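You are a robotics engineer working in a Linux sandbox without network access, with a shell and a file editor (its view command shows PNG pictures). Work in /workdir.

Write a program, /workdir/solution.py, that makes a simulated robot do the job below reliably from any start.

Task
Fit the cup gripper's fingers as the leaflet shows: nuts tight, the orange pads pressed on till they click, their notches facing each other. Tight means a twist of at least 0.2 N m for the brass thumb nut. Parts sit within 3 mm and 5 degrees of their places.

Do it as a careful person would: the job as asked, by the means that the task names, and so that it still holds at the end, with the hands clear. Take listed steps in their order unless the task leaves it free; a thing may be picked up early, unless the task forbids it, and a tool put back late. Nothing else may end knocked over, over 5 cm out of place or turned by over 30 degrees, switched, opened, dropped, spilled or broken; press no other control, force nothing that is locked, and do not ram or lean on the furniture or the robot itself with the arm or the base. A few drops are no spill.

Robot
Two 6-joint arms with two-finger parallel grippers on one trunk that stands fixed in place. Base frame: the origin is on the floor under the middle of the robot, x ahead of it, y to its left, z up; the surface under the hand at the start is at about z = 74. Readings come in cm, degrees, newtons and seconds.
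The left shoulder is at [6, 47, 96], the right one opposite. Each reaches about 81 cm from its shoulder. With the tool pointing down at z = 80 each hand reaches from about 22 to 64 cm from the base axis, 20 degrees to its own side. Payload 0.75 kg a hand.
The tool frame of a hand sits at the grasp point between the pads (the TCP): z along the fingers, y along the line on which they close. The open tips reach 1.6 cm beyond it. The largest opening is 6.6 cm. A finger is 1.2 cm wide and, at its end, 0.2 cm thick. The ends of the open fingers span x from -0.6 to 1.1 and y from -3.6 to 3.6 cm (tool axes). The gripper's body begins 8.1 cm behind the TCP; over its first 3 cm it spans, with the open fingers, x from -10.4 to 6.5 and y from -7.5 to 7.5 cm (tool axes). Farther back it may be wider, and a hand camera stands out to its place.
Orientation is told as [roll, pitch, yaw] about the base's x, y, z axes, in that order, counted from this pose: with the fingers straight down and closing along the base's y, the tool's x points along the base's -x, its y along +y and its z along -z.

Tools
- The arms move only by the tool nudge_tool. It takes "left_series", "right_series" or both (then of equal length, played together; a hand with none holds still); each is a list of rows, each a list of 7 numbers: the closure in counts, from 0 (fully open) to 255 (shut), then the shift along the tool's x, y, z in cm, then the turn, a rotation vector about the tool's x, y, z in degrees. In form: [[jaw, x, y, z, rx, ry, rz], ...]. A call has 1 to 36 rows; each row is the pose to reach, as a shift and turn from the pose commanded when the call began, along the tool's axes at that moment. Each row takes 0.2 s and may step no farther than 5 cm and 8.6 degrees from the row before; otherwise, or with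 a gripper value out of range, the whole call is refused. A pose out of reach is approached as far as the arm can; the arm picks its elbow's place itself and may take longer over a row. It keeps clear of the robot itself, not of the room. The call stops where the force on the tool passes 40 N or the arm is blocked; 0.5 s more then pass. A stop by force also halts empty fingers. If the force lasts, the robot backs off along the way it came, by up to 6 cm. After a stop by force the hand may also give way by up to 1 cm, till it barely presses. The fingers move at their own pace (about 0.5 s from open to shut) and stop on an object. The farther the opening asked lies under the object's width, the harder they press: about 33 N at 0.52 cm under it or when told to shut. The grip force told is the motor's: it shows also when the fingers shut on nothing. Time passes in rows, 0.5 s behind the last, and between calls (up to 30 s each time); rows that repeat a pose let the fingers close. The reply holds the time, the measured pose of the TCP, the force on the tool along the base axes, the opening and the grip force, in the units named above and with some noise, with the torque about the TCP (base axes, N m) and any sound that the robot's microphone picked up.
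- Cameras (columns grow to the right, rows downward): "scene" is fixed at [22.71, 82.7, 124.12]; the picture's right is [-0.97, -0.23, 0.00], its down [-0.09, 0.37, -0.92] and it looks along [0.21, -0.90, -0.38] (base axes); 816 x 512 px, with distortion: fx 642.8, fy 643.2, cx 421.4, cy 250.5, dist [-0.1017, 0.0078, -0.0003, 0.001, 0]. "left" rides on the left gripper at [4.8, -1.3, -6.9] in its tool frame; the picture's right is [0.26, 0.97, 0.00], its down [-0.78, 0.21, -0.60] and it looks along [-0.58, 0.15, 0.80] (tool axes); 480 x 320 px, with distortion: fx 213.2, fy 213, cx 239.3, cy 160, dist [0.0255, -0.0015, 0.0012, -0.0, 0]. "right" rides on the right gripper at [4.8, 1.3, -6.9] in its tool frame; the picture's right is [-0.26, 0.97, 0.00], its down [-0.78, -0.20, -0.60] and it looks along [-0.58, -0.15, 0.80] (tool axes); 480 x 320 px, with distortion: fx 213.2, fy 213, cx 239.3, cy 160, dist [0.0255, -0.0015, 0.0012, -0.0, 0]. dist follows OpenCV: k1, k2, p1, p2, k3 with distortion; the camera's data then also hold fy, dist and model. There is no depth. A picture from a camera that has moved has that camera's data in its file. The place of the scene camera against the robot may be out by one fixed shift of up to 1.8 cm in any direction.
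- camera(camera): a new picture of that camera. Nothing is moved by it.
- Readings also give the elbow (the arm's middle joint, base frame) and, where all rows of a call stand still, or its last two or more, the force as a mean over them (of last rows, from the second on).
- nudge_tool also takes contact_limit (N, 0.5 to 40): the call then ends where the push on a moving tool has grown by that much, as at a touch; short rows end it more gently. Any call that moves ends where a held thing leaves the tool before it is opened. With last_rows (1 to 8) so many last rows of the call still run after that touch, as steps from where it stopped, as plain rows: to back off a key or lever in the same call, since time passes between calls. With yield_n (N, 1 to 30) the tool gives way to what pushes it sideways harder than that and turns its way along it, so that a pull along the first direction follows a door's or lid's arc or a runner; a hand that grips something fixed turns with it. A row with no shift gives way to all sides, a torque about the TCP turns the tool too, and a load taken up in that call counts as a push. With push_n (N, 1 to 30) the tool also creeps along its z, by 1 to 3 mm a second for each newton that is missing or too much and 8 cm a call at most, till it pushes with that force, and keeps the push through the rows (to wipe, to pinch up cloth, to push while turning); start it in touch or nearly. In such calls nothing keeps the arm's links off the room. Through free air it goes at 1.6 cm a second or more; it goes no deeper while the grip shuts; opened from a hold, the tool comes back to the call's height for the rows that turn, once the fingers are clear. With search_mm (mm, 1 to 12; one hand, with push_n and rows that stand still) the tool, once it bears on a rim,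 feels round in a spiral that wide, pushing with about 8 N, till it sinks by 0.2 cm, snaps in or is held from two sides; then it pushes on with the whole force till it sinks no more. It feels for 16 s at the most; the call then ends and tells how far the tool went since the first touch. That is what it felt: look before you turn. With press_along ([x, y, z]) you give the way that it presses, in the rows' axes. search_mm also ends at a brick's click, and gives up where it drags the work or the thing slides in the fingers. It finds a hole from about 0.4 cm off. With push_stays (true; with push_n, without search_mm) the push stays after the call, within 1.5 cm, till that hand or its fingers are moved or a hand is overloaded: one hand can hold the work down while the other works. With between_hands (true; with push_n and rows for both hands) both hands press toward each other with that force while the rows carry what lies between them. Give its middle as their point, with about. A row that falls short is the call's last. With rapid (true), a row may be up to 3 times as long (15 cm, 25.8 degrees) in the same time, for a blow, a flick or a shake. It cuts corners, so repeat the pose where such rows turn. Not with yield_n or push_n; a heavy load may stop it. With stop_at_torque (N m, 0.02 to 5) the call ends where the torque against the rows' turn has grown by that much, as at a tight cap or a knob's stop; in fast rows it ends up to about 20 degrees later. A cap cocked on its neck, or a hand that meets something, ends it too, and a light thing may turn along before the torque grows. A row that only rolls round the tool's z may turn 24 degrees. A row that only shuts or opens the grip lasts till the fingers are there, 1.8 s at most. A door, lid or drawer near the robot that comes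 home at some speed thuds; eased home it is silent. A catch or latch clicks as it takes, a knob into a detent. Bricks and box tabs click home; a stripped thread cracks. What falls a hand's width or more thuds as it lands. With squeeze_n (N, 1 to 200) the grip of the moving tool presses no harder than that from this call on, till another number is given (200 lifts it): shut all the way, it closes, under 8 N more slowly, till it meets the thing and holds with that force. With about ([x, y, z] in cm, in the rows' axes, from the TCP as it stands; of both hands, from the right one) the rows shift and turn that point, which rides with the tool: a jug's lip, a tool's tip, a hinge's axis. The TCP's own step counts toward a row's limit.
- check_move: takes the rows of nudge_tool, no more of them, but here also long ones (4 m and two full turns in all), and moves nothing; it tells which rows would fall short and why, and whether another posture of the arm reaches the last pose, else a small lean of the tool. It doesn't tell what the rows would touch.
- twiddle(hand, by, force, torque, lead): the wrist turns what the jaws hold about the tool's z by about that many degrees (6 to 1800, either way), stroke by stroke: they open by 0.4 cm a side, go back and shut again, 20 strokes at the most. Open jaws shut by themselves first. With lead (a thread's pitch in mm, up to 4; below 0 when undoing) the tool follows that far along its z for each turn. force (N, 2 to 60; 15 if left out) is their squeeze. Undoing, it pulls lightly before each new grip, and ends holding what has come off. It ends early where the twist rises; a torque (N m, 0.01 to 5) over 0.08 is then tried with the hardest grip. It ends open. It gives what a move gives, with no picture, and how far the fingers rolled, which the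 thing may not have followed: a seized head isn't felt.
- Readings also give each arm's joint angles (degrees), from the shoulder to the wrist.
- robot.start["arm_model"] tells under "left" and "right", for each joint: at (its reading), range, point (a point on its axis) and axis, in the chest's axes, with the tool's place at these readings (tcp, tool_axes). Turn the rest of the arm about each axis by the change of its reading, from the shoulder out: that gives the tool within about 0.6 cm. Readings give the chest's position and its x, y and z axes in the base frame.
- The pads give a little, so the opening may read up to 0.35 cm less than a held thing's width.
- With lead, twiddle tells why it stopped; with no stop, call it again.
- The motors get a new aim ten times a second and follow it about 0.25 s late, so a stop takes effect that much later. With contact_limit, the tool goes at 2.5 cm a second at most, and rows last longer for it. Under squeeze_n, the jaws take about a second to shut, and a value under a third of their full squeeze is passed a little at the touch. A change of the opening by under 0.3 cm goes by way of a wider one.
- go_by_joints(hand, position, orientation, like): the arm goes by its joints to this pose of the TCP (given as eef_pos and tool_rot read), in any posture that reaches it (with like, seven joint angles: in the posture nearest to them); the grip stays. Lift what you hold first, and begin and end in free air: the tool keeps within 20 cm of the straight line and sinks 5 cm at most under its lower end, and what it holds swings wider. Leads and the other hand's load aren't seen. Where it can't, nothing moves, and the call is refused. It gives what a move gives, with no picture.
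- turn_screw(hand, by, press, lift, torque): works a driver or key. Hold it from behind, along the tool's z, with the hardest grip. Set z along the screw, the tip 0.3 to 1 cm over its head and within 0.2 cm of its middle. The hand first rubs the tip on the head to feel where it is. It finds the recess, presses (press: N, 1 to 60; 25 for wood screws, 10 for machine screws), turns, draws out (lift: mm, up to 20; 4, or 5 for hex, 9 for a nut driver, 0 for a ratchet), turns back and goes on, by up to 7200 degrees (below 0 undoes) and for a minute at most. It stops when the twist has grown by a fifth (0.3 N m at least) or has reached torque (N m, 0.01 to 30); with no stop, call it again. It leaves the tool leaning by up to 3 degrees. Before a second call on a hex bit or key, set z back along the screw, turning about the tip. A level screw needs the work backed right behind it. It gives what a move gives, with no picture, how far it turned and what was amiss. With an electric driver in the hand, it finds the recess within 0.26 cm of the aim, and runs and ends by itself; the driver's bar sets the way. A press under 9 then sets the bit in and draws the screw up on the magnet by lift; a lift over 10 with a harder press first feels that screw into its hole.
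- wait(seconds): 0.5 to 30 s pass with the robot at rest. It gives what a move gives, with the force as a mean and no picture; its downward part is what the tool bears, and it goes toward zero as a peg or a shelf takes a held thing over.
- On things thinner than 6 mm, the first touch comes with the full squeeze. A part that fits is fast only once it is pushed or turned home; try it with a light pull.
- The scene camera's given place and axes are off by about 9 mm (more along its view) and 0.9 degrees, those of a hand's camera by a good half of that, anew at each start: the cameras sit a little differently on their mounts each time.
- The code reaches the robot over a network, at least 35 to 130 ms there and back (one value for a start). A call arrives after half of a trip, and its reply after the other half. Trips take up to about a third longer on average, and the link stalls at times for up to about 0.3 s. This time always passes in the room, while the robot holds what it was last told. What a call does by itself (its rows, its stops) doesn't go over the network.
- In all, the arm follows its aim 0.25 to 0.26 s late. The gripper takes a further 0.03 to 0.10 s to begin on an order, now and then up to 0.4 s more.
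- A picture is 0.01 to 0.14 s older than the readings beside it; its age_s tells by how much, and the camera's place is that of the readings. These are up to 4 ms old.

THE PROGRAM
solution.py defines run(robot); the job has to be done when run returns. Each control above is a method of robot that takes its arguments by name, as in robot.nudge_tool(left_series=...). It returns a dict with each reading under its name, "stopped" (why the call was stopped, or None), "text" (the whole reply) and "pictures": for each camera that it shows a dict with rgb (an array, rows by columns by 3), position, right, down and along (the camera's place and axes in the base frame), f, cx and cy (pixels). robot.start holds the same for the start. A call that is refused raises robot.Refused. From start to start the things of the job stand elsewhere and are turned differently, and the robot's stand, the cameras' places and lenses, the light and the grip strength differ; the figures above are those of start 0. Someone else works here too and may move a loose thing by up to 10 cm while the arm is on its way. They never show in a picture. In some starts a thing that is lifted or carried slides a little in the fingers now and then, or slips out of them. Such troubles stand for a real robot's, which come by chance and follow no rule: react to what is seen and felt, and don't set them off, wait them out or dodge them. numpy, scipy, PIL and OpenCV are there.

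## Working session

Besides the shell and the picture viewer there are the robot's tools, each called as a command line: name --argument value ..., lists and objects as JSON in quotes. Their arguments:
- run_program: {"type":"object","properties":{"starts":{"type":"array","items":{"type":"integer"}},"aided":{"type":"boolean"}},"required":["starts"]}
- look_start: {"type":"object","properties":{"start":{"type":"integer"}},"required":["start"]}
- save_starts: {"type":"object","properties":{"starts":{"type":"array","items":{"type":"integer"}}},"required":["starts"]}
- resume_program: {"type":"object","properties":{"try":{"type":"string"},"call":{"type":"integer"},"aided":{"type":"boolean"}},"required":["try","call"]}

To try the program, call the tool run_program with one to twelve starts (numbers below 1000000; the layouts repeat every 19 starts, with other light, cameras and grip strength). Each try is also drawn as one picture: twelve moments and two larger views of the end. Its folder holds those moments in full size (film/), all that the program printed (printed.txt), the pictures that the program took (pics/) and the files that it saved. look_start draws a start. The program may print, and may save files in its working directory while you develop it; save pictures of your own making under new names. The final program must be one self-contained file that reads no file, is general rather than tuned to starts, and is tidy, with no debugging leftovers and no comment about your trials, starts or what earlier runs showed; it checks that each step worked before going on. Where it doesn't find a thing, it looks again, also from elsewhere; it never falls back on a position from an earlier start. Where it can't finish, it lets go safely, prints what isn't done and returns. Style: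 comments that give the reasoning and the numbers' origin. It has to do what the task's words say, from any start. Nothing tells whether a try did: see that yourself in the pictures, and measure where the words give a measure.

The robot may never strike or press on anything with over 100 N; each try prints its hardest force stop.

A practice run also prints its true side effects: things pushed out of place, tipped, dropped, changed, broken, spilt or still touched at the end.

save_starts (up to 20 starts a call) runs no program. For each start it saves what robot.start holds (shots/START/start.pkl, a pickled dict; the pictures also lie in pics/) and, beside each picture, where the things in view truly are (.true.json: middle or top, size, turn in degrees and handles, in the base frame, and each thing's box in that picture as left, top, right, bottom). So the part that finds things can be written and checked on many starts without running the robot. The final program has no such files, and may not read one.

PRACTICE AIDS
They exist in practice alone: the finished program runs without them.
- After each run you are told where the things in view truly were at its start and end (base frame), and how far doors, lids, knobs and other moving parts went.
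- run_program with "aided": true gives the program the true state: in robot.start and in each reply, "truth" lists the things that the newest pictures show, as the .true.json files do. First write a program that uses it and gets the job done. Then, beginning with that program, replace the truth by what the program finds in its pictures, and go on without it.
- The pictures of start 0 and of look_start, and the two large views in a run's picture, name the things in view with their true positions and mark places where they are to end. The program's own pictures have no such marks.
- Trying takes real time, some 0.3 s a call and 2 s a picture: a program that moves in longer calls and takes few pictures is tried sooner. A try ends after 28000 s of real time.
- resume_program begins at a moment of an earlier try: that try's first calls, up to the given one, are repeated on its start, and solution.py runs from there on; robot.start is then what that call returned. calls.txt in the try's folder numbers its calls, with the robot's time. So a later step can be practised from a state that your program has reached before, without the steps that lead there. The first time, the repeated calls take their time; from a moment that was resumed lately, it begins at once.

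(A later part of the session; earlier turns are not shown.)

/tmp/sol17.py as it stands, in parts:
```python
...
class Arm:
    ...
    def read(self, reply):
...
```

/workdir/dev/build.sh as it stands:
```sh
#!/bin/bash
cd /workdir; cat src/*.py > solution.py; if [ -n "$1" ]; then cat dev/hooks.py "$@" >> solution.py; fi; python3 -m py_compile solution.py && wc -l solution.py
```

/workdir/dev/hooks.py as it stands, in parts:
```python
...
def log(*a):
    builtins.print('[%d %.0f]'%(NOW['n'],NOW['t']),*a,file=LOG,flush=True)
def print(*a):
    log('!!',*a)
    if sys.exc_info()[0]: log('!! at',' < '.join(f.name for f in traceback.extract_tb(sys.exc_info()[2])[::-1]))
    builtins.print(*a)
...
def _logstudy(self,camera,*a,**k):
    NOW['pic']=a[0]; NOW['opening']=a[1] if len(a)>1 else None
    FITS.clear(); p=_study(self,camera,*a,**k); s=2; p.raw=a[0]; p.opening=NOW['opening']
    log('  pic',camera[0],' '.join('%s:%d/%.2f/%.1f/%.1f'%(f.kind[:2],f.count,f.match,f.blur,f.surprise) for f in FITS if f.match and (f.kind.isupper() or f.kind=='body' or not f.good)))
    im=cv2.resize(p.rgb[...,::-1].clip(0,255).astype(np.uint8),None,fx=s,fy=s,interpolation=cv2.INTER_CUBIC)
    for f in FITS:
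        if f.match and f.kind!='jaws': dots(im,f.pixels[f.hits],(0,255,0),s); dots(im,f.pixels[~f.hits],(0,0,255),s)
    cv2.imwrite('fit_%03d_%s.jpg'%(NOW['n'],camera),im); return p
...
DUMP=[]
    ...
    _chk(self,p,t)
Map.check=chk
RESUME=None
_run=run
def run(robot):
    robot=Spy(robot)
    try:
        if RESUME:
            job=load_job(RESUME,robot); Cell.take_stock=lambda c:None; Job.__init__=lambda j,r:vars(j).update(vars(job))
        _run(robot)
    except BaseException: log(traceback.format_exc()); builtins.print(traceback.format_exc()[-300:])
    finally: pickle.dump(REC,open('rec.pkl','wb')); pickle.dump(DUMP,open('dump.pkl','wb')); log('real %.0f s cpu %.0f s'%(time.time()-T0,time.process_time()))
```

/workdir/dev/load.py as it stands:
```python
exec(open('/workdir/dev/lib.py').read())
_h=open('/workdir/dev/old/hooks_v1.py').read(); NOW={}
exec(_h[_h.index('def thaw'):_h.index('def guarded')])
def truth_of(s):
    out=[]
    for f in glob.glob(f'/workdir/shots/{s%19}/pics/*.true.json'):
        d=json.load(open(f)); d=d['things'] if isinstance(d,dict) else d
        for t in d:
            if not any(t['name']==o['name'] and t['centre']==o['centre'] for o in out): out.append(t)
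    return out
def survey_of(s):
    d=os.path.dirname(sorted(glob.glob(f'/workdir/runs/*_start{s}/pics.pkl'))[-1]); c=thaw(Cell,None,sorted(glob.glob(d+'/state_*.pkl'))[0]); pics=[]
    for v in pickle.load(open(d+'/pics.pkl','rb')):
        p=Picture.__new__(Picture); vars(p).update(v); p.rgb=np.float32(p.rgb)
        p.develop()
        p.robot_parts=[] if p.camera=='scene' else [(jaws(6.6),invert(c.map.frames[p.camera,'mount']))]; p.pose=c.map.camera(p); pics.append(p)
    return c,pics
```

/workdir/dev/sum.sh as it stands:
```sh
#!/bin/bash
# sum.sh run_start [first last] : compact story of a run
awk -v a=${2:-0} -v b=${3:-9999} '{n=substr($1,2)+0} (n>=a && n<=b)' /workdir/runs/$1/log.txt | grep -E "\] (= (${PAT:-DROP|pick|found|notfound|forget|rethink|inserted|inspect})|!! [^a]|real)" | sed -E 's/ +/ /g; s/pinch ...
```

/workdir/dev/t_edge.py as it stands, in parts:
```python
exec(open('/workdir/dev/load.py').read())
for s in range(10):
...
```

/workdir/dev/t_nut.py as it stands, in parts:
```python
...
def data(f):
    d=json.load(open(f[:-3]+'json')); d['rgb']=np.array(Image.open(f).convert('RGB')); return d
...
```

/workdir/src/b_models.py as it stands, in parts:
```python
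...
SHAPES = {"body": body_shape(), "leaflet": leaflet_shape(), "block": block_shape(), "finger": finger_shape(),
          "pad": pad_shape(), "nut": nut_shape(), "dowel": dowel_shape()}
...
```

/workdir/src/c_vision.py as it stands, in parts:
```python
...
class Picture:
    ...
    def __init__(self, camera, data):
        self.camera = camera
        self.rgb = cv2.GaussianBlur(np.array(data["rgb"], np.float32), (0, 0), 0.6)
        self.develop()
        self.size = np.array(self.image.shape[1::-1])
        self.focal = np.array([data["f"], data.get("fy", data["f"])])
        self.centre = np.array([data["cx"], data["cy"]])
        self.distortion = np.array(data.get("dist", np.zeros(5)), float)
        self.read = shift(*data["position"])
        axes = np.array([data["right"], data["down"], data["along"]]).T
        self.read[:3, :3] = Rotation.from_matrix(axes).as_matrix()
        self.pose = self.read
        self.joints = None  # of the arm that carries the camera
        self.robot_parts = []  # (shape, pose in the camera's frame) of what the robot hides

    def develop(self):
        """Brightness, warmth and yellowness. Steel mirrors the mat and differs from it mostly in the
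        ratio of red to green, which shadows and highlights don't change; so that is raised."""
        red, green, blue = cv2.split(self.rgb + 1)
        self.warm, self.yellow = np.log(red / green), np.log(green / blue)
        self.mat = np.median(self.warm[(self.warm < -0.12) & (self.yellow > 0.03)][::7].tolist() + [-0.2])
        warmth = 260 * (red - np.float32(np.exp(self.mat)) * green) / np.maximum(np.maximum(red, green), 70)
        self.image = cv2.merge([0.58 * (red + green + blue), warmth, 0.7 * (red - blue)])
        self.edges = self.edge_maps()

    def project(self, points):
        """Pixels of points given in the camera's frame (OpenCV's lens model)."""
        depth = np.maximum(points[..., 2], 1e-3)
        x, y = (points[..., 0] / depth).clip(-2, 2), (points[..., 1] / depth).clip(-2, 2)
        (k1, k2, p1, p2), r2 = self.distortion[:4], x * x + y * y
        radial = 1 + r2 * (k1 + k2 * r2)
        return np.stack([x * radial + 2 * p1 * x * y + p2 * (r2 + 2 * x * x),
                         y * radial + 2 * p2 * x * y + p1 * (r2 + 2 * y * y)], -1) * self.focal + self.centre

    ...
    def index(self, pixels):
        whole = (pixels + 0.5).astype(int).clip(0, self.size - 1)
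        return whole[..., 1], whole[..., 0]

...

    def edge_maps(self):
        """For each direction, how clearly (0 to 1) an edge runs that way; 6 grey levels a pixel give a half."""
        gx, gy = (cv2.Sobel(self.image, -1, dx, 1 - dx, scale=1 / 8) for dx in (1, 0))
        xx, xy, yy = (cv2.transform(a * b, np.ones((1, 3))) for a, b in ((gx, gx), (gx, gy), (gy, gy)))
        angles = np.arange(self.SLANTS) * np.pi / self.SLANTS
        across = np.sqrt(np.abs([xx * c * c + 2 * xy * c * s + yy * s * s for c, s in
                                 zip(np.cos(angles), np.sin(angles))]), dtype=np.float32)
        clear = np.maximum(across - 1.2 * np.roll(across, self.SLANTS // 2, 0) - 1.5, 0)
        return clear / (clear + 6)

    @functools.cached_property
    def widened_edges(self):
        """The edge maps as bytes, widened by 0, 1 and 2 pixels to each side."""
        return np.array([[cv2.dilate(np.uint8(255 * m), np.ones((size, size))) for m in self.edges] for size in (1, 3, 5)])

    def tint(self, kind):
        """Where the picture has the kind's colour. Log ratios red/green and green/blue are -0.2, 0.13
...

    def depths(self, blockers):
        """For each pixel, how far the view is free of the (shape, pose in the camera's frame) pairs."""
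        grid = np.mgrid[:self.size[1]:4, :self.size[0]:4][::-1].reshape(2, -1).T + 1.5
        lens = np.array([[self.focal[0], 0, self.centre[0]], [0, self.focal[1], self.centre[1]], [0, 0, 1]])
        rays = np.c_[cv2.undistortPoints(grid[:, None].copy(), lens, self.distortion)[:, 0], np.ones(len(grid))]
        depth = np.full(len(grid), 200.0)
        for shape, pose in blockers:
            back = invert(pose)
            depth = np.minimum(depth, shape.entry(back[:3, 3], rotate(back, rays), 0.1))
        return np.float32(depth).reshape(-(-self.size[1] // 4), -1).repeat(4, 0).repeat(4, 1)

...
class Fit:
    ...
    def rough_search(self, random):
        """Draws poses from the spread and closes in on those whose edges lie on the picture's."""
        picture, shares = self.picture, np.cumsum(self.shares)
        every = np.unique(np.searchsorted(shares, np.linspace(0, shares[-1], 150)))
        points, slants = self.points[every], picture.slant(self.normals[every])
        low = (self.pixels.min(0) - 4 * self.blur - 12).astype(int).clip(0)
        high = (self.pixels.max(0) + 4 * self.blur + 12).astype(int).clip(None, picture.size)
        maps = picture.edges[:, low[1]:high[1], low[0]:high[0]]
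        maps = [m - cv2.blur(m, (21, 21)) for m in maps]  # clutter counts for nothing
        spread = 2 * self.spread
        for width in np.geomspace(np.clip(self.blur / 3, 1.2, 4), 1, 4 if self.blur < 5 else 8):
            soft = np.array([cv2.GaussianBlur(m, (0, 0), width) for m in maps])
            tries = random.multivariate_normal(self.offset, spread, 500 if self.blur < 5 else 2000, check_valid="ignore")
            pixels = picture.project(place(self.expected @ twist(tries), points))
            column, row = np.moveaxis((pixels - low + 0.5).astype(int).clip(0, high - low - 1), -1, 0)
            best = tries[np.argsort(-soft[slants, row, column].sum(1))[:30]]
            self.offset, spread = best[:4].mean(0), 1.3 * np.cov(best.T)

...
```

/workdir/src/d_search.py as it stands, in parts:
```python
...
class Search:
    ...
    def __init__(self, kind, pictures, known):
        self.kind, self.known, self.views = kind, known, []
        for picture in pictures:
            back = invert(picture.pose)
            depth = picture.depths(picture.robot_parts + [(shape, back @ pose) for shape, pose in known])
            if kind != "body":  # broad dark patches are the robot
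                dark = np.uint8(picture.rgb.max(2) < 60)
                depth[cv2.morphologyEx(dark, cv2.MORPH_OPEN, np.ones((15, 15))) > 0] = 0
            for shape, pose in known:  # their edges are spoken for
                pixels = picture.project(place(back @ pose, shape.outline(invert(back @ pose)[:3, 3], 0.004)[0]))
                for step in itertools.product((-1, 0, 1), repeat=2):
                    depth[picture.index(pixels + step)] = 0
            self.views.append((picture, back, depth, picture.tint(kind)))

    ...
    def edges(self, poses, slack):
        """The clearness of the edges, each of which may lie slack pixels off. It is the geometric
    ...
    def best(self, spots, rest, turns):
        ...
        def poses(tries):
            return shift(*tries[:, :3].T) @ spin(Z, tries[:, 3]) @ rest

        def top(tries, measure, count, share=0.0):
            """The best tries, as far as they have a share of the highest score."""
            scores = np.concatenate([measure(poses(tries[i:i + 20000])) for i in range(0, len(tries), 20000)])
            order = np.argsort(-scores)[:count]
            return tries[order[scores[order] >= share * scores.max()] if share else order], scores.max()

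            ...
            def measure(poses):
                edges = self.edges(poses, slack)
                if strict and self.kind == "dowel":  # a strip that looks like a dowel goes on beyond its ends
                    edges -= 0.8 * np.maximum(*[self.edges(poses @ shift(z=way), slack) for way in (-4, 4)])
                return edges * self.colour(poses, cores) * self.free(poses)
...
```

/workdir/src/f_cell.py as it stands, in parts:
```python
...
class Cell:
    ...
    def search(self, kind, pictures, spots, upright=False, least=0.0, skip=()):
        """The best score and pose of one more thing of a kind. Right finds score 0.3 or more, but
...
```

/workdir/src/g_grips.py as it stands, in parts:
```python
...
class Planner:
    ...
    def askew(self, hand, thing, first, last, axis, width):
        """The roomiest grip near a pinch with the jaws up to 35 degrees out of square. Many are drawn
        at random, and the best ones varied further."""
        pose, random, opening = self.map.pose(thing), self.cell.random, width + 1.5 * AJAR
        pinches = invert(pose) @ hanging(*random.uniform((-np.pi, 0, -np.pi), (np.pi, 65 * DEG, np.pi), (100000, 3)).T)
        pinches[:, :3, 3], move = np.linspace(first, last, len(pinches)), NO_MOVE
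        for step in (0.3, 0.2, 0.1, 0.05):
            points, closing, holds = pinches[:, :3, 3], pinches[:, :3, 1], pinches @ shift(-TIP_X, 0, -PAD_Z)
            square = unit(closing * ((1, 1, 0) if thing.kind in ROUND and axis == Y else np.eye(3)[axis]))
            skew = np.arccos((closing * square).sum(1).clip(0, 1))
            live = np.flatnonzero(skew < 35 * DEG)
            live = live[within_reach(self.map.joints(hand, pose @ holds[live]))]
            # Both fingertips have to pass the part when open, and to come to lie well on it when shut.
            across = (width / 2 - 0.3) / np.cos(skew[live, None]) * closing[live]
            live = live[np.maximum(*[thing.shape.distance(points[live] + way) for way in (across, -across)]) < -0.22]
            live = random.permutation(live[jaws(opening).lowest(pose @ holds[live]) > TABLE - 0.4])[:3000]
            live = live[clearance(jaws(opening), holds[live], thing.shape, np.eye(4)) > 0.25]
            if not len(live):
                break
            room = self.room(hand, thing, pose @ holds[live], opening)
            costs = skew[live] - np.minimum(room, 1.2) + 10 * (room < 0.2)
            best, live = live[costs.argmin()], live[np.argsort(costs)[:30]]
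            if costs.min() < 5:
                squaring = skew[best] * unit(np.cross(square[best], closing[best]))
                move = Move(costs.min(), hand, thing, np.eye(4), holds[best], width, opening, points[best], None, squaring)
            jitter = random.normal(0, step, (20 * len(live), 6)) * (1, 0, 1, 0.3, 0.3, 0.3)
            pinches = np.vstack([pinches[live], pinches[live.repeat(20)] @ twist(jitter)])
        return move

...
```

run_program --starts '[48,54,56,39,41,43,44,47,51,52,55,50]' --aided true

```text
start 48: the program ran to its end; ended at 929 s after 547 calls; force stops 0; side effects: none; picture: runs/027_start48/film.png
truly, at the start (base frame, cm): steel dowel middle [45.6, 6.7, 76.2], turned 158.0 degrees; gripper finger middle [28.0, 5.4, 78.0], turned -97.0 degrees; steel dowel middle [37.9, 18.0, 76.2], turned -31.0 degrees; gripper finger middle [37.9, 6.8, 78.0], turned 93.0 degrees; brass thumb nut middle [35.1, -24.4, 74.8], turned -2.0 degrees; finger pad middle [42.4, -20.3, 75.5], turned -110.0 degrees; brass thumb nut middle [29.0, -21.7, 74.8], turned 131.0 degrees; finger pad middle [55.5, 22.7, 75.5], turned -103.0 degrees; dowel block middle [46.8, 14.5, 75.1], turned -90.0 degrees; leaflet middle [68.9, -19.2, 87.3], turned -92.0 degrees
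truly, at the end (base frame, cm): steel dowel middle [50.3, -13.2, 84.6], turned -124.0 degrees; gripper finger middle [50.3, -14.8, 88.0], turned -90.0 degrees; gripper finger middle [50.3, 0.8, 88.0], turned 91.0 degrees; brass thumb nut middle [50.3, -18.0, 86.0], turned -16.0 degrees; finger pad middle [50.4, -10.3, 92.1], turned -90.0 degrees; brass thumb nut middle [50.3, 4.0, 86.0], turned -162.0 degrees; finger pad middle [50.3, -3.8, 92.1], turned 91.0 degrees; red coupler middle [49.4, 46.5, 74.9], turned 0.0 degrees; scrap tray middle [46.3, -63.0, 75.6], turned -90.0 degrees
Done: dowels and fingers seated, nuts tightened, pads clicked on.

start 54: the program ran to its end; ended at 1222 s after 670 calls; force stops 0; side effects: none; picture: runs/027_start54/film.png
truly, at the start (base frame, cm): steel dowel middle [40.4, 24.4, 76.2], turned 134.0 degrees; gripper finger middle [41.4, -9.3, 78.0], turned 13.0 degrees; steel dowel middle [41.1, 30.8, 76.2], turned 83.0 degrees; gripper finger middle [40.6, 14.7, 78.0], turned -124.0 degrees; brass thumb nut middle [56.4, -17.8, 74.8], turned -169.0 degrees; finger pad middle [40.6, -2.1, 75.5], turned 23.0 degrees; brass thumb nut middle [44.7, -19.9, 74.8], turned 23.0 degrees; finger pad middle [32.0, 1.1, 75.5], turned 48.0 degrees; dowel block middle [51.8, 24.5, 75.1], turned -90.0 degrees; red coupler middle [54.4, 56.5, 74.9], turned 0.0 degrees; leaflet middle [76.0, 8.1, 87.3], turned -83.0 degrees
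truly, at the end (base frame, cm): gripper finger middle [55.2, -4.8, 88.0], turned -90.0 degrees; steel dowel middle [55.3, 9.2, 84.6], turned -76.0 degrees; gripper finger middle [55.3, 10.8, 88.0], turned 90.0 degrees; finger pad middle [55.2, -0.2, 92.1], turned -90.0 degrees; brass thumb nut middle [55.3, 14.0, 86.0], turned 63.0 degrees; finger pad middle [55.3, 6.2, 92.1], turned 90.0 degrees; scrap tray middle [51.3, -53.0, 75.6], turned -90.0 degrees
Trying again, since the nut is not where it was
Done: dowels and fingers seated, nuts tightened, pads clicked on.

start 56: the simulator could not run this start; take another

start 39: the simulator could not run this start; take another

start 41: the simulator could not run this start; take another

start 43: the program ran to its end; ended at 1229 s after 733 calls; force stops 0; side effects: none; picture: runs/027_start43/film.png
truly, at the start (base frame, cm): steel dowel middle [42.5, 0.7, 76.2], turned -48.0 degrees; gripper finger middle [44.7, -19.5, 78.0], turned -85.0 degrees; steel dowel middle [41.9, 4.0, 76.2], turned -118.0 degrees; gripper finger middle [60.8, -28.0, 78.0], turned -91.0 degrees; brass thumb nut middle [55.7, -31.3, 74.8], turned -13.0 degrees; finger pad middle [54.1, -39.4, 75.5], turned -71.0 degrees; brass thumb nut middle [43.0, -5.9, 74.8], turned 170.0 degrees; finger pad middle [47.8, 1.5, 75.5], turned -89.0 degrees; dowel block middle [51.8, 9.5, 75.1], turned -90.0 degrees
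truly, at the end (base frame, cm): gripper finger middle [55.4, -4.3, 88.0], turned 90.0 degrees; steel dowel middle [55.3, -18.2, 84.6], turned -65.0 degrees; gripper finger middle [55.3, -19.7, 88.0], turned -90.0 degrees; brass thumb nut middle [55.3, -1.0, 86.0], turned -86.0 degrees; finger pad middle [55.3, -15.2, 92.1], turned -90.0 degrees; brass thumb nut middle [55.3, -23.0, 86.0], turned 119.0 degrees; finger pad middle [55.4, -8.9, 92.1], turned 91.0 degrees; red coupler middle [54.4, 41.5, 74.9], turned 0.0 degrees
Trying again, since the dowel has slipped out
Trying again, since something may have been moved
Done: dowels and fingers seated, nuts tightened, pads clicked on.

start 44: the simulator could not run this start; take another

start 47: the simulator could not run this start; take another

start 51: the simulator could not run this start; take another

start 52: the program did not end by itself; ended at 55 s after 28 calls; force stops 0; side effects: none; picture: runs/027_start52/film.png
truly, at the start (base frame, cm): steel dowel middle [51.5, 19.9, 76.2], turned -21.0 degrees; gripper finger middle [44.6, -1.0, 78.0], turned 94.0 degrees; steel dowel middle [34.2, -3.9, 76.2], turned 18.0 degrees; gripper finger middle [33.9, -21.6, 78.0], turned -95.0 degrees; brass thumb nut middle [47.7, 7.7, 74.8], turned 135.0 degrees; finger pad middle [50.8, -35.4, 75.5], turned 102.0 degrees; brass thumb nut middle [43.0, -12.1, 74.8], turned 13.0 degrees; finger pad middle [40.2, 8.8, 75.5], turned -95.0 degrees; dowel block middle [51.8, 14.5, 75.1], turned -90.0 degrees
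truly, at the end (base frame, cm): steel dowel middle [51.5, 19.9, 76.2], turned -21.0 degrees; gripper finger middle [44.6, -1.0, 78.0], turned 94.0 degrees; steel dowel middle [34.2, -3.9, 76.2], turned 18.0 degrees; gripper finger middle [33.9, -21.6, 78.0], turned -95.0 degrees; brass thumb nut middle [47.7, 7.7, 74.8], turned 135.0 degrees; finger pad middle [50.8, -35.4, 75.5], turned 102.0 degrees; brass thumb nut middle [43.0, -12.1, 74.8], turned 13.0 degrees; finger pad middle [40.2, 8.8, 75.5], turned -95.0 degrees; scrap tray middle [51.3, -63.0, 75.6], turned -90.0 degrees; leaflet middle [76.0, 3.3, 87.3], turned -79.0 degrees

start 55: the program ran to its end; ended at 851 s after 533 calls; force stops 0; side effects: none; picture: runs/027_start55/film.png
truly, at the start (base frame, cm): steel dowel middle [38.7, 6.1, 76.2], turned 154.0 degrees; gripper finger middle [28.5, -11.7, 78.0], turned 114.0 degrees; steel dowel middle [44.4, 28.2, 76.2], turned 72.0 degrees; gripper finger middle [26.9, 15.1, 78.0], turned -169.0 degrees; brass thumb nut middle [33.1, -1.3, 74.8], turned 179.0 degrees; finger pad middle [45.5, -26.3, 75.5], turned -66.0 degrees; brass thumb nut middle [25.8, -24.1, 74.8], turned -124.0 degrees; finger pad middle [58.7, 21.6, 75.5], turned -173.0 degrees; dowel block middle [41.8, 14.5, 75.1], turned -90.0 degrees; leaflet middle [70.1, -12.1, 87.3], turned -85.0 degrees
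truly, at the end (base frame, cm): steel dowel middle [45.3, -13.2, 84.6], turned 169.0 degrees; gripper finger middle [45.3, -14.7, 88.0], turned -90.0 degrees; steel dowel middle [45.3, -0.8, 84.6], turned 11.0 degrees; gripper finger middle [45.3, 0.7, 88.0], turned 90.0 degrees; brass thumb nut middle [45.3, 4.0, 86.0], turned 167.0 degrees; finger pad middle [45.3, -10.2, 92.1], turned -90.0 degrees; brass thumb nut middle [45.3, -18.0, 86.0], turned -110.0 degrees; finger pad middle [45.4, -3.9, 92.1], turned 90.0 degrees; red coupler middle [44.4, 46.5, 74.9], turned 0.0 degrees; scrap tray middle [41.3, -63.0, 75.6], turned -90.0 degrees
Trying again, since the pad is not where it was
Done: dowels and fingers seated, nuts tightened, pads clicked on.

start 50: the simulator could not run this start; take another
```

```bash
cd /workdir; python3 - <<'EOF'
def edit(p,*pairs):
    s=open(p).read()
    for a,b in zip(pairs[::2],pairs[1::2]):
        assert s.count(a)==1,(p,s.count(a),a); s=s.replace(a,b)
    open(p,'w').write(s)
open('dev/ed.py','w').write('''def edit(p,*pairs):
    s=open(p).read()
    for a,b in zip(pairs[::2],pairs[1::2]):
        assert s.count(a)==1,(p,s.count(a),a); s=s.replace(a,b)
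    open(p,'w').write(s)
''')
s=open('src/c_vision.py').read()
a=s.index("    def develop(self):"); b=s.index("    def project(")
s=s[:a]+'''    def develop(self, rgb):
        """Colour masks, and channels for edges. Log ratios red/green and green/blue are -0.2, 0.13 on the
        mat, 0.0, 0.06 on steel, 0.2, 1.25 on brass and 0.6, 1.0 on the pads. Steel mirrors the mat and
        differs from it mostly in the first, which shadows and highlights don't change; so that is raised."""
        red, green, blue = cv2.split(rgb + 1)
        warm, yellow = np.log(red / green), np.log(green / blue)
        mat = np.median(warm[(warm < -0.12) & (yellow > 0.03)][::7].tolist() + [-0.2])
        self.tints = dict.fromkeys(SHAPES, (warm > mat + 0.045) & (warm < 0.2) & (yellow < 0.35))
        self.tints.update(pad=(warm > 0.42) & (yellow > 0.45), nut=(warm > 0.0) & (warm < 0.42) & (yellow > 0.55))
        self.dark = cv2.morphologyEx(np.uint8(rgb.max(2) < 60), cv2.MORPH_OPEN, np.ones((15, 15))) > 0
        warmth = 260 * (red - np.float32(np.exp(mat)) * green) / np.maximum(np.maximum(red, green), 70)
        self.image = cv2.merge([0.58 * (red + green + blue), warmth, 0.7 * (red - blue)])
        self.edges = self.edge_maps()

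'''+s[b:]
a=s.index("    def edge_maps(self):"); b=s.index("    def depths(")
s=s[:a]+'''    def edge_maps(self):
        """For each direction, how clearly (0 to 255) an edge runs that way; 6 grey levels a pixel give a half."""
        gx, gy = (cv2.Sobel(self.image, -1, dx, 1 - dx, scale=1 / 8) for dx in (1, 0))
        xx, xy, yy = (cv2.transform(a * b, np.ones((1, 3))) for a, b in ((gx, gx), (gx, gy), (gy, gy)))
        angles = np.float32(np.arange(self.SLANTS) * np.pi / self.SLANTS)
        across = [np.sqrt(abs(xx * c * c + 2 * xy * c * s + yy * s * s)) for c, s in zip(np.cos(angles), np.sin(angles))]
        clear = (np.maximum(across[i] - 1.2 * across[i - self.SLANTS // 2] - 1.5, 0) for i in range(self.SLANTS))
        return np.array([np.uint8(255 * c / (c + 6)) for c in clear])

    @functools.cached_property
    def widened_edges(self):
        """The edge maps widened by 0, 1 and 2 pixels to each side."""
        return [self.edges] + [np.array([cv2.dilate(m, np.ones((size, size))) for m in self.edges]) for size in (3, 5)]

'''+s[b:]
open('src/c_vision.py','w').write(s)
edit('src/c_vision.py','''        self.rgb = cv2.GaussianBlur(np.array(data["rgb"], np.float32), (0, 0), 0.6)
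        self.develop()
''','''        self.develop(cv2.GaussianBlur(np.array(data["rgb"], np.float32), (0, 0), 0.6))
''',"maps = picture.edges[:, low[1]:high[1], low[0]:high[0]]","maps = np.float32(picture.edges[:, low[1]:high[1], low[0]:high[0]])")
edit('src/d_search.py','''                dark = np.uint8(picture.rgb.max(2) < 60)
                depth[cv2.morphologyEx(dark, cv2.MORPH_OPEN, np.ones((15, 15))) > 0] = 0
''','''                depth[picture.dark] = 0
''',"picture.tint(kind)","picture.tints[kind]",
"scores = np.concatenate([measure(poses(tries[i:i + 20000])) for i in range(0, len(tries), 20000)])","scores = np.concatenate([measure(poses(few)) for few in np.array_split(tries, len(tries) // 2000 + 1)])")
edit('dev/hooks.py',"im=cv2.resize(p.rgb[...,::-1].clip(0,255).astype(np.uint8)","im=cv2.resize(np.uint8(p.raw['rgb'])[...,::-1]",
"Map.check=chk\n","","; pickle.dump(DUMP,open('dump.pkl','wb')); log('real %.0f s cpu %.0f s'%(time.time()-T0,time.process_time()))","; log('real %.0f s cpu %.0f s mem %d'%(time.time()-T0,time.process_time(),__import__('resource').getrusage(0).ru_maxrss//1024))")
edit('dev/load.py',"p.rgb=np.float32(p.rgb)\n        p.develop()","p.develop(np.float32(p.rgb))")
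edit('src/g_grips.py',"(100000, 3)","(50000, 3)")
EOF
python3 dev/t_mem.py; for s in 43 54 55; do echo "--- $s"; PAT="found|notfound|forget|rethink" W=160 dev/sum.sh 027_start$s | head -20; done; grep -h "= tightened" runs/027*/log.txt | wc -l
```

```text
import (82, 82)
pics 11 (188, 188)
area (188, 188)
block 0.659 [46.95 19.77] (201, 201)
finger 0.468 [ 35.69 -20.01] (201, 201)
finger 0.452 [ 45.9 -33.3] (201, 201)
pad 0.594 [36.36  4.81] (201, 201)
pad 0.603 [39.09 11.16] (202, 202)
nut 0.502 [ 27.62 -11.85] (202, 202)
nut 0.512 [ 34.68 -11.54] (202, 202)
dowel 0.259 [59.75 26.51] (202, 202)
dowel 0.214 [ 43.74 -15.06] (202, 202)
27.422219038009644
--- 43
43!!  the dowel has slipped out
43 forget dowel right [42.4 4.1 78.4] [0.1 0.2 75.1] TRUE [42.0, 4.2, 76.3] -120.0 0
73 found dowel [42.5 4.3 76.1] [0.1 -0. -0. ] TRUE [42.0, 4.2, 76.2] -120.0 0
482 forget nut [42.9 -4.3 74.7] [-0.2 -0.1 0. ]
482!!  something may have been moved
509 found nut [40.8 0.9 74.7] [0. -0.1 -0. ] TRUE [40.3, 0.7, 74.8] 164.0 0
733!! Done: dowels and fingers seated, nuts tightened, pads clicked on.
733real 1673 s cpu 210 s
--- 54
173 forget nut [44.4 -20.0 74.7] [-0.1 0.1 -0. ]
173!!  the nut is not where it was
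193 found nut [43.4 -13.5 74.8] [-0. -0.1 0. ] TRUE [43.7, -13.3, 74.8] 1.0 0
670!! Done: dowels and fingers seated, nuts tightened, pads clicked on.
670real 1658 s cpu 207 s
--- 55
457 forget pad [58.1 21.8 75.5 ] [-0.3 0.3 -171.9]
457!!  the pad is not where it was
478 found pad [67.4 22.7 75.5] [0.1 0.1 -177.7] TRUE [68.0, 22.5, 75.5] -178.0 0
533!! Done: dowels and fingers seated, nuts tightened, pads clicked on.
533real 1415 s cpu 188 s
8
```

```bash
cd /workdir; dev/build.sh dev/none.py; cp -r src dev/old/src_028; rm -rf runs/026*/dump.pkl runs/02[0-5]*/dump.pkl
```

```text
2104 solution.py
```

run_program --starts '[56,39,41,44,47,51,52,50]' --aided true

```text
start 56: the program ran to its end; ended at 984 s after 619 calls; force stops 0; side effects: none; picture: runs/028_start56/film.png
truly, at the start (base frame, cm): steel dowel middle [36.1, 12.3, 76.2], turned -112.0 degrees; gripper finger middle [44.0, 7.1, 78.0], turned -47.0 degrees; steel dowel middle [46.5, -4.2, 76.2], turned 125.0 degrees; gripper finger middle [63.7, 30.3, 78.0], turned 154.0 degrees; brass thumb nut middle [49.5, -20.1, 74.8], turned 10.0 degrees; finger pad middle [42.6, -9.1, 75.5], turned 130.0 degrees; brass thumb nut middle [38.2, -17.8, 74.8], turned -133.0 degrees; finger pad middle [32.4, -2.1, 75.5], turned -141.0 degrees; dowel block middle [51.8, 24.5, 75.1], turned -90.0 degrees
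truly, at the end (base frame, cm): steel dowel middle [55.3, 9.2, 84.6], turned -62.0 degrees; gripper finger middle [55.3, -4.7, 88.0], turned -91.0 degrees; steel dowel middle [55.3, -3.2, 84.6], turned 123.0 degrees; gripper finger middle [55.3, 10.8, 88.0], turned 90.0 degrees; brass thumb nut middle [55.3, 14.0, 86.0], turned 37.0 degrees; finger pad middle [55.3, 6.3, 92.1], turned 90.0 degrees; brass thumb nut middle [55.3, -8.0, 86.0], turned 40.0 degrees; finger pad middle [55.3, -0.1, 92.1], turned -90.0 degrees; scrap tray middle [51.3, -53.0, 75.6], turned -90.0 degrees; red coupler middle [54.4, 56.5, 74.9], turned 0.0 degrees
Done: dowels and fingers seated, nuts tightened, pads clicked on.

start 39: the program ran to its end; ended at 1025 s after 613 calls; force stops 0; side effects: none; picture: runs/028_start39/film.png
truly, at the start (base frame, cm): steel dowel middle [42.4, -2.5, 76.2], turned -83.0 degrees; gripper finger middle [34.4, -1.5, 78.0], turned -86.0 degrees; steel dowel middle [32.6, 32.9, 76.2], turned 15.0 degrees; gripper finger middle [54.6, -3.7, 78.0], turned 2.0 degrees; brass thumb nut middle [54.9, 21.1, 74.8], turned -117.0 degrees; finger pad middle [43.3, -19.6, 75.5], turned -100.0 degrees; brass thumb nut middle [36.9, 28.3, 74.8], turned 177.0 degrees; finger pad middle [27.6, 3.0, 75.5], turned 29.0 degrees; dowel block middle [41.8, 34.5, 75.1], turned -90.0 degrees
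truly, at the end (base frame, cm): steel dowel middle [45.3, 6.8, 84.6], turned -100.0 degrees; gripper finger middle [45.2, 5.2, 88.0], turned -90.0 degrees; steel dowel middle [45.3, 19.2, 84.6], turned 11.0 degrees; gripper finger middle [45.3, 20.7, 88.0], turned 90.0 degrees; brass thumb nut middle [45.3, 24.0, 86.0], turned 151.0 degrees; finger pad middle [45.3, 16.1, 92.1], turned 90.0 degrees; brass thumb nut middle [45.3, 2.0, 86.0], turned 86.0 degrees; finger pad middle [45.3, 9.7, 92.1], turned -90.0 degrees; scrap tray middle [41.3, -43.0, 75.6], turned -90.0 degrees; dowel block middle [41.8, 34.5, 75.1], turned -90.0 degrees
Done: dowels and fingers seated, nuts tightened, pads clicked on.

start 41: the program ran to its end; ended at 840 s after 502 calls; force stops 0; side effects: none; picture: runs/028_start41/film.png
truly, at the start (base frame, cm): steel dowel middle [43.5, -15.0, 76.2], turned -140.0 degrees; gripper finger middle [45.8, -33.4, 78.0], turned -29.0 degrees; steel dowel middle [59.6, 26.3, 76.2], turned -134.0 degrees; gripper finger middle [35.6, -20.2, 78.0], turned 1.0 degrees; brass thumb nut middle [34.5, -11.7, 74.8], turned 47.0 degrees; finger pad middle [36.2, 4.7, 75.5], turned -119.0 degrees; brass thumb nut middle [27.6, -12.0, 74.8], turned -100.0 degrees; finger pad middle [39.0, 10.9, 75.5], turned 139.0 degrees; dowel block middle [46.8, 19.5, 75.1], turned -90.0 degrees
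truly, at the end (base frame, cm): gripper finger middle [50.3, -9.8, 88.0], turned -90.0 degrees; steel dowel middle [50.3, 4.2, 84.6], turned -169.0 degrees; gripper finger middle [50.3, 5.7, 88.0], turned 89.0 degrees; brass thumb nut middle [50.3, -13.0, 86.0], turned 0.0 degrees; finger pad middle [50.4, -5.3, 92.2], turned -90.0 degrees; brass thumb nut middle [50.3, 9.0, 86.0], turned -87.0 degrees; finger pad middle [50.2, 1.1, 92.1], turned 89.0 degrees; scrap tray middle [46.3, -58.0, 75.6], turned -90.0 degrees
Done: dowels and fingers seated, nuts tightened, pads clicked on.

start 44: the program ran to its end; ended at 947 s after 587 calls; force stops 0; side effects: none; picture: runs/028_start44/film.png
truly, at the start (base frame, cm): steel dowel middle [41.2, 20.0, 76.2], turned -120.0 degrees; gripper finger middle [36.7, -19.1, 78.0], turned -118.0 degrees; steel dowel middle [62.2, 30.8, 76.2], turned 44.0 degrees; gripper finger middle [39.4, 11.5, 78.0], turned -38.0 degrees; brass thumb nut middle [55.8, 17.9, 74.8], turned 15.0 degrees; finger pad middle [44.8, -6.2, 75.5], turned -113.0 degrees; brass thumb nut middle [48.8, -28.0, 74.8], turned 163.0 degrees; finger pad middle [41.6, 32.2, 75.5], turned -45.0 degrees; dowel block middle [51.8, 24.5, 75.1], turned -90.0 degrees
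truly, at the end (base frame, cm): gripper finger middle [55.2, -4.8, 88.0], turned -90.0 degrees; steel dowel middle [55.3, 9.2, 84.6], turned 28.0 degrees; gripper finger middle [55.4, 10.8, 88.0], turned 90.0 degrees; brass thumb nut middle [55.3, 14.0, 86.0], turned -24.0 degrees; finger pad middle [55.2, -0.2, 92.1], turned -89.0 degrees; brass thumb nut middle [55.3, -8.0, 86.0], turned 101.0 degrees; finger pad middle [55.4, 6.2, 92.1], turned 90.0 degrees; scrap tray middle [51.3, -53.0, 75.6], turned -90.0 degrees; red coupler middle [54.4, 56.5, 74.9], turned 0.0 degrees
Done: dowels and fingers seated, nuts tightened, pads clicked on.

start 47: the program ran to its end; ended at 1012 s after 616 calls; force stops 0; side effects: none; picture: runs/028_start47/film.png
truly, at the start (base frame, cm): steel dowel middle [37.8, -11.3, 76.2], turned -139.0 degrees; gripper finger middle [62.0, -16.0, 78.0], turned -22.0 degrees; steel dowel middle [37.0, 26.6, 76.2], turned -7.0 degrees; gripper finger middle [30.3, -0.7, 78.0], turned -54.0 degrees; brass thumb nut middle [41.8, -10.1, 74.8], turned 13.0 degrees; finger pad middle [34.8, -32.5, 75.5], turned 172.0 degrees; brass thumb nut middle [41.6, -22.6, 74.8], turned 156.0 degrees; finger pad middle [29.9, 10.5, 75.5], turned -163.0 degrees; dowel block middle [46.8, 19.5, 75.1], turned -90.0 degrees; leaflet middle [66.9, 10.3, 87.3], turned -89.0 degrees
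truly, at the end (base frame, cm): steel dowel middle [50.3, -8.2, 84.6], turned -146.0 degrees; gripper finger middle [50.3, -9.8, 88.0], turned -90.0 degrees; steel dowel middle [50.3, 4.3, 84.6], turned 137.0 degrees; gripper finger middle [50.3, 5.8, 88.0], turned 90.0 degrees; brass thumb nut middle [50.3, 9.0, 86.0], turned -63.0 degrees; finger pad middle [50.3, 1.3, 92.2], turned 91.0 degrees; brass thumb nut middle [50.3, -13.0, 86.0], turned 57.0 degrees; finger pad middle [50.3, -5.3, 92.1], turned -90.0 degrees; scrap tray middle [46.3, -58.0, 75.6], turned -90.0 degrees
Trying again, since something may have been moved
Trying again, since the nut is not in the fingers as it was
Trying again, since stopped in row 1 (right hand): the held thing left the tool; the commanded pose is now the measured one
Done: dowels and fingers seated, nuts tightened, pads clicked on.

start 51: the program ran to its end; ended at 715 s after 467 calls; force stops 0; side effects: none; picture: runs/028_start51/film.png
truly, at the start (base frame, cm): steel dowel middle [54.0, 15.4, 76.2], turned 136.0 degrees; gripper finger middle [40.6, -33.0, 78.0], turned 147.0 degrees; steel dowel middle [26.0, 7.0, 76.2], turned -50.0 degrees; gripper finger middle [34.8, 9.3, 78.0], turned -156.0 degrees; brass thumb nut middle [34.5, -20.9, 74.8], turned -19.0 degrees; finger pad middle [35.6, -13.1, 75.5], turned -124.0 degrees; brass thumb nut middle [24.4, 11.8, 74.8], turned 88.0 degrees; finger pad middle [30.6, 25.3, 75.5], turned 7.0 degrees; dowel block middle [41.8, 19.5, 75.1], turned -90.0 degrees; leaflet middle [67.7, -12.7, 87.3], turned -95.0 degrees
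truly, at the end (base frame, cm): steel dowel middle [45.3, 4.2, 84.6], turned 143.0 degrees; gripper finger middle [45.4, -9.7, 88.0], turned -91.0 degrees; gripper finger middle [45.3, 5.7, 88.0], turned 90.0 degrees; brass thumb nut middle [45.3, -13.0, 86.0], turned -125.0 degrees; finger pad middle [45.4, -5.1, 92.1], turned -90.0 degrees; brass thumb nut middle [45.3, 9.0, 86.0], turned 133.0 degrees; finger pad middle [45.3, 1.1, 92.1], turned 90.0 degrees; scrap tray middle [41.3, -58.0, 75.6], turned -90.0 degrees
Done: dowels and fingers seated, nuts tightened, pads clicked on.

start 52: the program ran to its end; ended at 994 s after 573 calls; force stops 0; side effects: none; picture: runs/028_start52/film.png
truly, at the start (base frame, cm): steel dowel middle [51.5, 19.9, 76.2], turned -21.0 degrees; gripper finger middle [44.6, -1.0, 78.0], turned 94.0 degrees; steel dowel middle [34.2, -3.9, 76.2], turned 18.0 degrees; gripper finger middle [33.9, -21.6, 78.0], turned -95.0 degrees; brass thumb nut middle [47.7, 7.7, 74.8], turned 135.0 degrees; finger pad middle [50.8, -35.4, 75.5], turned 102.0 degrees; brass thumb nut middle [43.0, -12.1, 74.8], turned 13.0 degrees; finger pad middle [40.2, 8.8, 75.5], turned -95.0 degrees; dowel block middle [51.8, 14.5, 75.1], turned -90.0 degrees
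truly, at the end (base frame, cm): steel dowel middle [55.3, -0.8, 84.6], turned 55.0 degrees; gripper finger middle [55.4, 0.7, 88.0], turned 91.0 degrees; steel dowel middle [55.3, -13.2, 84.6], turned -11.0 degrees; gripper finger middle [55.2, -14.7, 88.0], turned -90.0 degrees; brass thumb nut middle [55.3, 4.0, 86.0], turned 125.0 degrees; finger pad middle [55.4, -3.9, 92.1], turned 90.0 degrees; brass thumb nut middle [55.3, -18.0, 86.0], turned -38.0 degrees; finger pad middle [55.2, -10.2, 92.1], turned -90.0 degrees
Done: dowels and fingers seated, nuts tightened, pads clicked on.

start 50: the program ran to its end; ended at 777 s after 509 calls; force stops 0; side effects: none; picture: runs/028_start50/film.png
truly, at the start (base frame, cm): steel dowel middle [37.6, 4.0, 74.6], turned 91.0 degrees; gripper finger middle [36.8, -21.0, 78.0], turned 101.0 degrees; steel dowel middle [35.5, 9.1, 76.2], turned 2.0 degrees; gripper finger middle [30.4, 17.5, 78.0], turned -98.0 degrees; brass thumb nut middle [25.6, 8.5, 74.8], turned -4.0 degrees; finger pad middle [29.8, -14.6, 75.5], turned -88.0 degrees; brass thumb nut middle [44.5, -26.0, 74.8], turned 174.0 degrees; finger pad middle [46.3, -12.0, 75.5], turned 29.0 degrees; dowel block middle [41.8, 24.5, 75.1], turned -90.0 degrees; leaflet middle [72.2, 5.7, 87.3], turned -90.0 degrees; scrap tray middle [41.3, -53.0, 75.6], turned -90.0 degrees
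truly, at the end (base frame, cm): steel dowel middle [45.3, -3.2, 84.6], turned -115.0 degrees; gripper finger middle [45.4, -4.7, 88.0], turned -90.0 degrees; steel dowel middle [45.3, 9.2, 84.6], turned 11.0 degrees; gripper finger middle [45.3, 10.7, 88.0], turned 89.0 degrees; brass thumb nut middle [45.3, 14.0, 86.0], turned -88.0 degrees; finger pad middle [45.4, -0.1, 92.1], turned -90.0 degrees; brass thumb nut middle [45.3, -8.0, 86.0], turned 179.0 degrees; finger pad middle [45.2, 6.2, 92.1], turned 89.0 degrees; scrap tray middle [41.3, -53.0, 75.6], turned -90.0 degrees; red coupler middle [44.4, 56.5, 74.9], turned 0.0 degrees
Done: dowels and fingers seated, nuts tightened, pads clicked on.
```

```bash
cd /workdir; cat > dev/audit.py <<'EOF'
# per try: snaps heard, tightening evidence, largest forces, troubles
import sys,glob,re,pickle
import numpy as np
for d in sorted(glob.glob('/workdir/runs/%s_*'%sys.argv[1])):
    L=open(d+'/log.txt').read().split('\n'); R=pickle.load(open(d+'/rec.pkl','rb'))
    heard=[str(o['heard']) for n,k,o in R if o.get('heard')]
    out=[]; cur=None
    for l in L:
        if '= tighten ' in l: cur=[]
        m=re.search(r'stroke ([\d.]+) (True|False) (\d+) deg \[(.*)\]',l)
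        if m and cur is not None: cur.append((float(m[1]),m[2][0],re.findall(r'\(([\d.]+), (-?[\d.]+)\)',m[4])))
        if '= tightened' in l:
            i=max(i for i,c in enumerate(cur) if c[0]==.15); y=[float(c[2][0][1]) for c in cur[i:] if c[2]]
            out.append(''.join(c[1] for c in cur[i:])+(' %+.0f'%((y[-1]-y[0]+180)%360-180) if y else ''))
    F=max(np.linalg.norm(o[h+'_ft_force']) for n,k,o in R for h in('left','right') if h+'_ft_force' in o)
    G=max(o[h+'_grasp_force'] for n,k,o in R for h in('left','right') if h+'_grasp_force' in o)
    print(d.split('_')[-1],'snaps',sum('snap' in h for h in heard),'other',[h[:25] for h in heard if 'snap' not in h],'nuts',out,'Fmax %.0f grip %.0f'%(F,G),L[-2].split('] ')[-1])
EOF
python3 dev/audit.py 028; python3 - <<'EOF'
import glob,os,shutil
for s in (52,56,39,41,44,47,51,50): shutil.rmtree(f'/workdir/runs/027_start{s}')
EOF
python3 dev/audit.py 027; PAT="pick|found|notfound|forget|rethink|inserted|set " W=170 dev/sum.sh 028_start47 150 420 | head -30
```

```text
start39 snaps 2 other [] nuts ['TTFFFT -11', 'TFFFFT -1'] Fmax 20 grip 33 real 1165 s cpu 144 s mem 243
start41 snaps 2 other ['pop'] nuts ['TFFFFT -5', 'TFFFFT -1'] Fmax 14 grip 23 real 1025 s cpu 116 s mem 243
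start44 snaps 2 other [] nuts ['TFFFFT -10', 'TFFFFT -4'] Fmax 14 grip 27 real 1111 s cpu 141 s mem 264
start47 snaps 2 other ['pop'] nuts ['TFFFFT -5', 'TFFFFT -12'] Fmax 14 grip 27 real 1157 s cpu 169 s mem 245
start50 snaps 2 other [] nuts ['TFTTTT -8', 'TFTTTT -22'] Fmax 15 grip 34 real 1000 s cpu 151 s mem 244
start51 snaps 2 other [] nuts ['TFFFFT -5', 'TFFFFT -6'] Fmax 13 grip 29 real 954 s cpu 128 s mem 263
start52 snaps 2 other [] nuts ['TFFFFT -22', 'TFFFFT -4'] Fmax 15 grip 34 real 1146 s cpu 130 s mem 262
start56 snaps 2 other [] nuts ['TFFTFT -11', 'TFFFFFT -10'] Fmax 15 grip 28 real 1127 s cpu 133 s mem 245
start43 snaps 2 other [] nuts ['TFFFFT -11', 'TFFFFT -1'] Fmax 14 grip 32 real 1673 s cpu 210 s
start48 snaps 2 other [] nuts ['TFFFFT -7', 'TFFFFT +0'] Fmax 27 grip 24 real 1444 s cpu 165 s
start54 snaps 2 other ['pop'] nuts ['TTFTFT -15', 'TFTFTT -13'] Fmax 15 grip 34 real 1658 s cpu 207 s
start55 snaps 2 other [] nuts ['TTFTFT -11', 'TFTTTT -12'] Fmax 15 grip 34 real 1415 s cpu 188 s
152 inserted finger [50.7 -10.1 87.9] [-0. -0.2 -90.2] TRUE [50.2, -9.8, 88.0] -90.0 0 [0.0 0.0 0.2]
152 pick left nut [42.2 -10.3 74.7] [-0.1 0. 0. ] TRUE [41.8, -10.1, 74.8] 13.0 0 cost 2.9  2.6 lean 30 SEAT
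189 inserted nut [50.9 8.7 86.7] [0. 0.1 89.7] TRUE [50.3, 9.0, 86.7] -44.0 0 [0.0 0.8 0.0]
343 pick right nut [42.0 -22.9 74.8 ] [-0.4 -0.2 0. ] TRUE [41.6, -22.6, 74.8] 156.0 0 cost 0.7  2.6 lean 8 SEAT
358 forget nut [42.0 -22.9 74.8 ] [-0.3 -0.2 0. ]
358!!  something may have been moved
378 found nut [39.8 -16.5 74.8 ] [0. -0. -0.] TRUE [39.4, -16.3, 74.8] 146.0 0
378 pick right nut [39.8 -16.5 74.8 ] [0. -0. -0.] TRUE [39.4, -16.3, 74.8] 146.0 0 cost 0.7  2.6 lean 8 SEAT
393!!  the nut is not in the fingers as it was
394!!  stopped in row 1 (right hand): the held thing left the tool; the commanded pose is now the measured one
394 forget nut right [39.8 -16.8 80.3] [0.4 0.2 -113.4]
418 rethink nut [31.5 -11.7 74.8 ] [-0. 0. 31.6] TRUE [31.1, -11.4, 74.8] 155.0 0
```

```bash
cd /workdir; for d in 028_start41 028_start47 027_start54; do grep -n -i "pop" runs/$d/log.txt | cut -c1-220; n=$(grep -n -i "pop" runs/$d/log.txt | head -1 | cut -d: -f1); head -$n runs/$d/log.txt | grep "\] = " | tail -1 | cut -c1-100; sed -n "$((n-3)),$((n-1))p;$((n+1)),$((n+3))p" runs/$d/log.txt | cut -c1-170; echo; done; grep -l -i "pop" runs/0[12]*/log.txt | wc -l
```

```text
660:[498 832]    nudge r 1  [50.3, -5.75, 93.13] F [-4.2, -3.1, -0.9] M [0.04, -0.03, -0.04] w 3.38 heard: pop
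[486 819] = insert pad [50.49 -4.89 90.49]
[496 830]   pic r bo:104/0.94/0.4/0.7 PA:128/0.86/0.8/0.4
[496 830]     held pad right [50.48 -4.83 92.11] [ -0.3  -0.2 -90. ] TRUE [50.4, -5.2, 92.2] -90.0 0 in hand [-0.04 -0.    1.23] [-0.39  0.   -0.92]
[497 831]    nudge r 3  [50.33, -5.73, 93.03] F [2.0, 1.0, 11.1] M [-0.2, 0.31, 0.11] w 3.38 heard: snap
[499 834]    nudge r 2  [50.23, -5.83, 93.26] F [-6.1, -3.9, -0.9] M [0.04, -0.07, -0.02] w 4.77
[500 835]    nudge r 6  [50.03, -7.61, 99.01] F [0.1, 0.5, -3.0] M [-0.05, -0.06, 0.0] w 4.77
[501 835]   pic r bo:95/1.00/0.5/0.4 PA:93/0.80/1.3/2.2 PA:98/0.71/7.6/1.4

768:[585 970]    nudge r 2  [50.54, 0.51, 93.62] F [0.3, -0.2, -1.0] M [-0.04, 0.07, 0.01] w 4.64 heard: pop
[570 948] = insert pad [50.87  1.   90.5 ]
[583 968]   pic r bo:192/0.92/0.4/0.6 PA:103/0.97/0.7/0.4
[583 968]     held pad right [50.88  0.99 92.11] [ 0.1 -0.3 90.2] TRUE [50.3, 1.3, 92.1] 91.0 1 in hand [-0.35 -0.01  1.41] [ 0.6  -0.01 -0.8 ]
[584 969]    nudge r 1  [50.52, 0.47, 93.46] F [-8.3, -5.5, -6.5] M [-0.09, -0.16, -0.23] w 3.35
[586 972]    nudge r 6  [50.52, -2.38, 98.55] F [8.2, 5.8, 0.8] M [-0.03, -0.08, 0.0] w 4.64
[587 972]   pic r bo:289/0.89/0.4/0.5 PA:81/0.92/1.2/1.6
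[587 972] = inserted pad  [50.89  1.03 92.05] [ 0.2  0.9 90.1] TRUE [50.3, 1.3, 92.2] 91.0 0 [0.02 0.05 0.86]

873:[666 1213]    nudge l 1  [55.38, 7.58, 93.01] F [1.2, -0.4, 0.9] M [0.02, 0.05, -0.05] w 3.36 heard: pop
[653 1198] = insert pad [55.24  6.06 90.5 ]
[664 1211]     slid to [0.14 0.16 0.71]
[665 1211]   pic l bo:198/0.88/0.4/1.6 PA:128/0.94/0.9/0.4
[665 1211]     held pad left [55.26  6.04 92.15] [ 0.3  0.9 90. ] TRUE [55.3, 6.2, 92.1] 90.0 0 in hand [ 0.49 -0.    1.42] [ 0.62 -0.   -0.79]
[667 1215]    nudge l 2  [55.39, 7.53, 92.99] F [-0.9, 0.2, 0.7] M [0.05, -0.01, -0.01] w 4.74
[668 1217]    nudge l 6  [55.42, 10.73, 97.5] F [-0.4, -0.4, -2.5] M [-0.05, -0.03, -0.01] w 4.74
[669 1217]   pic l bo:224/0.90/0.4/0.4 PA:85/0.83/1.3/2.1 PA:85/0.80/8.5/1.3

12
```

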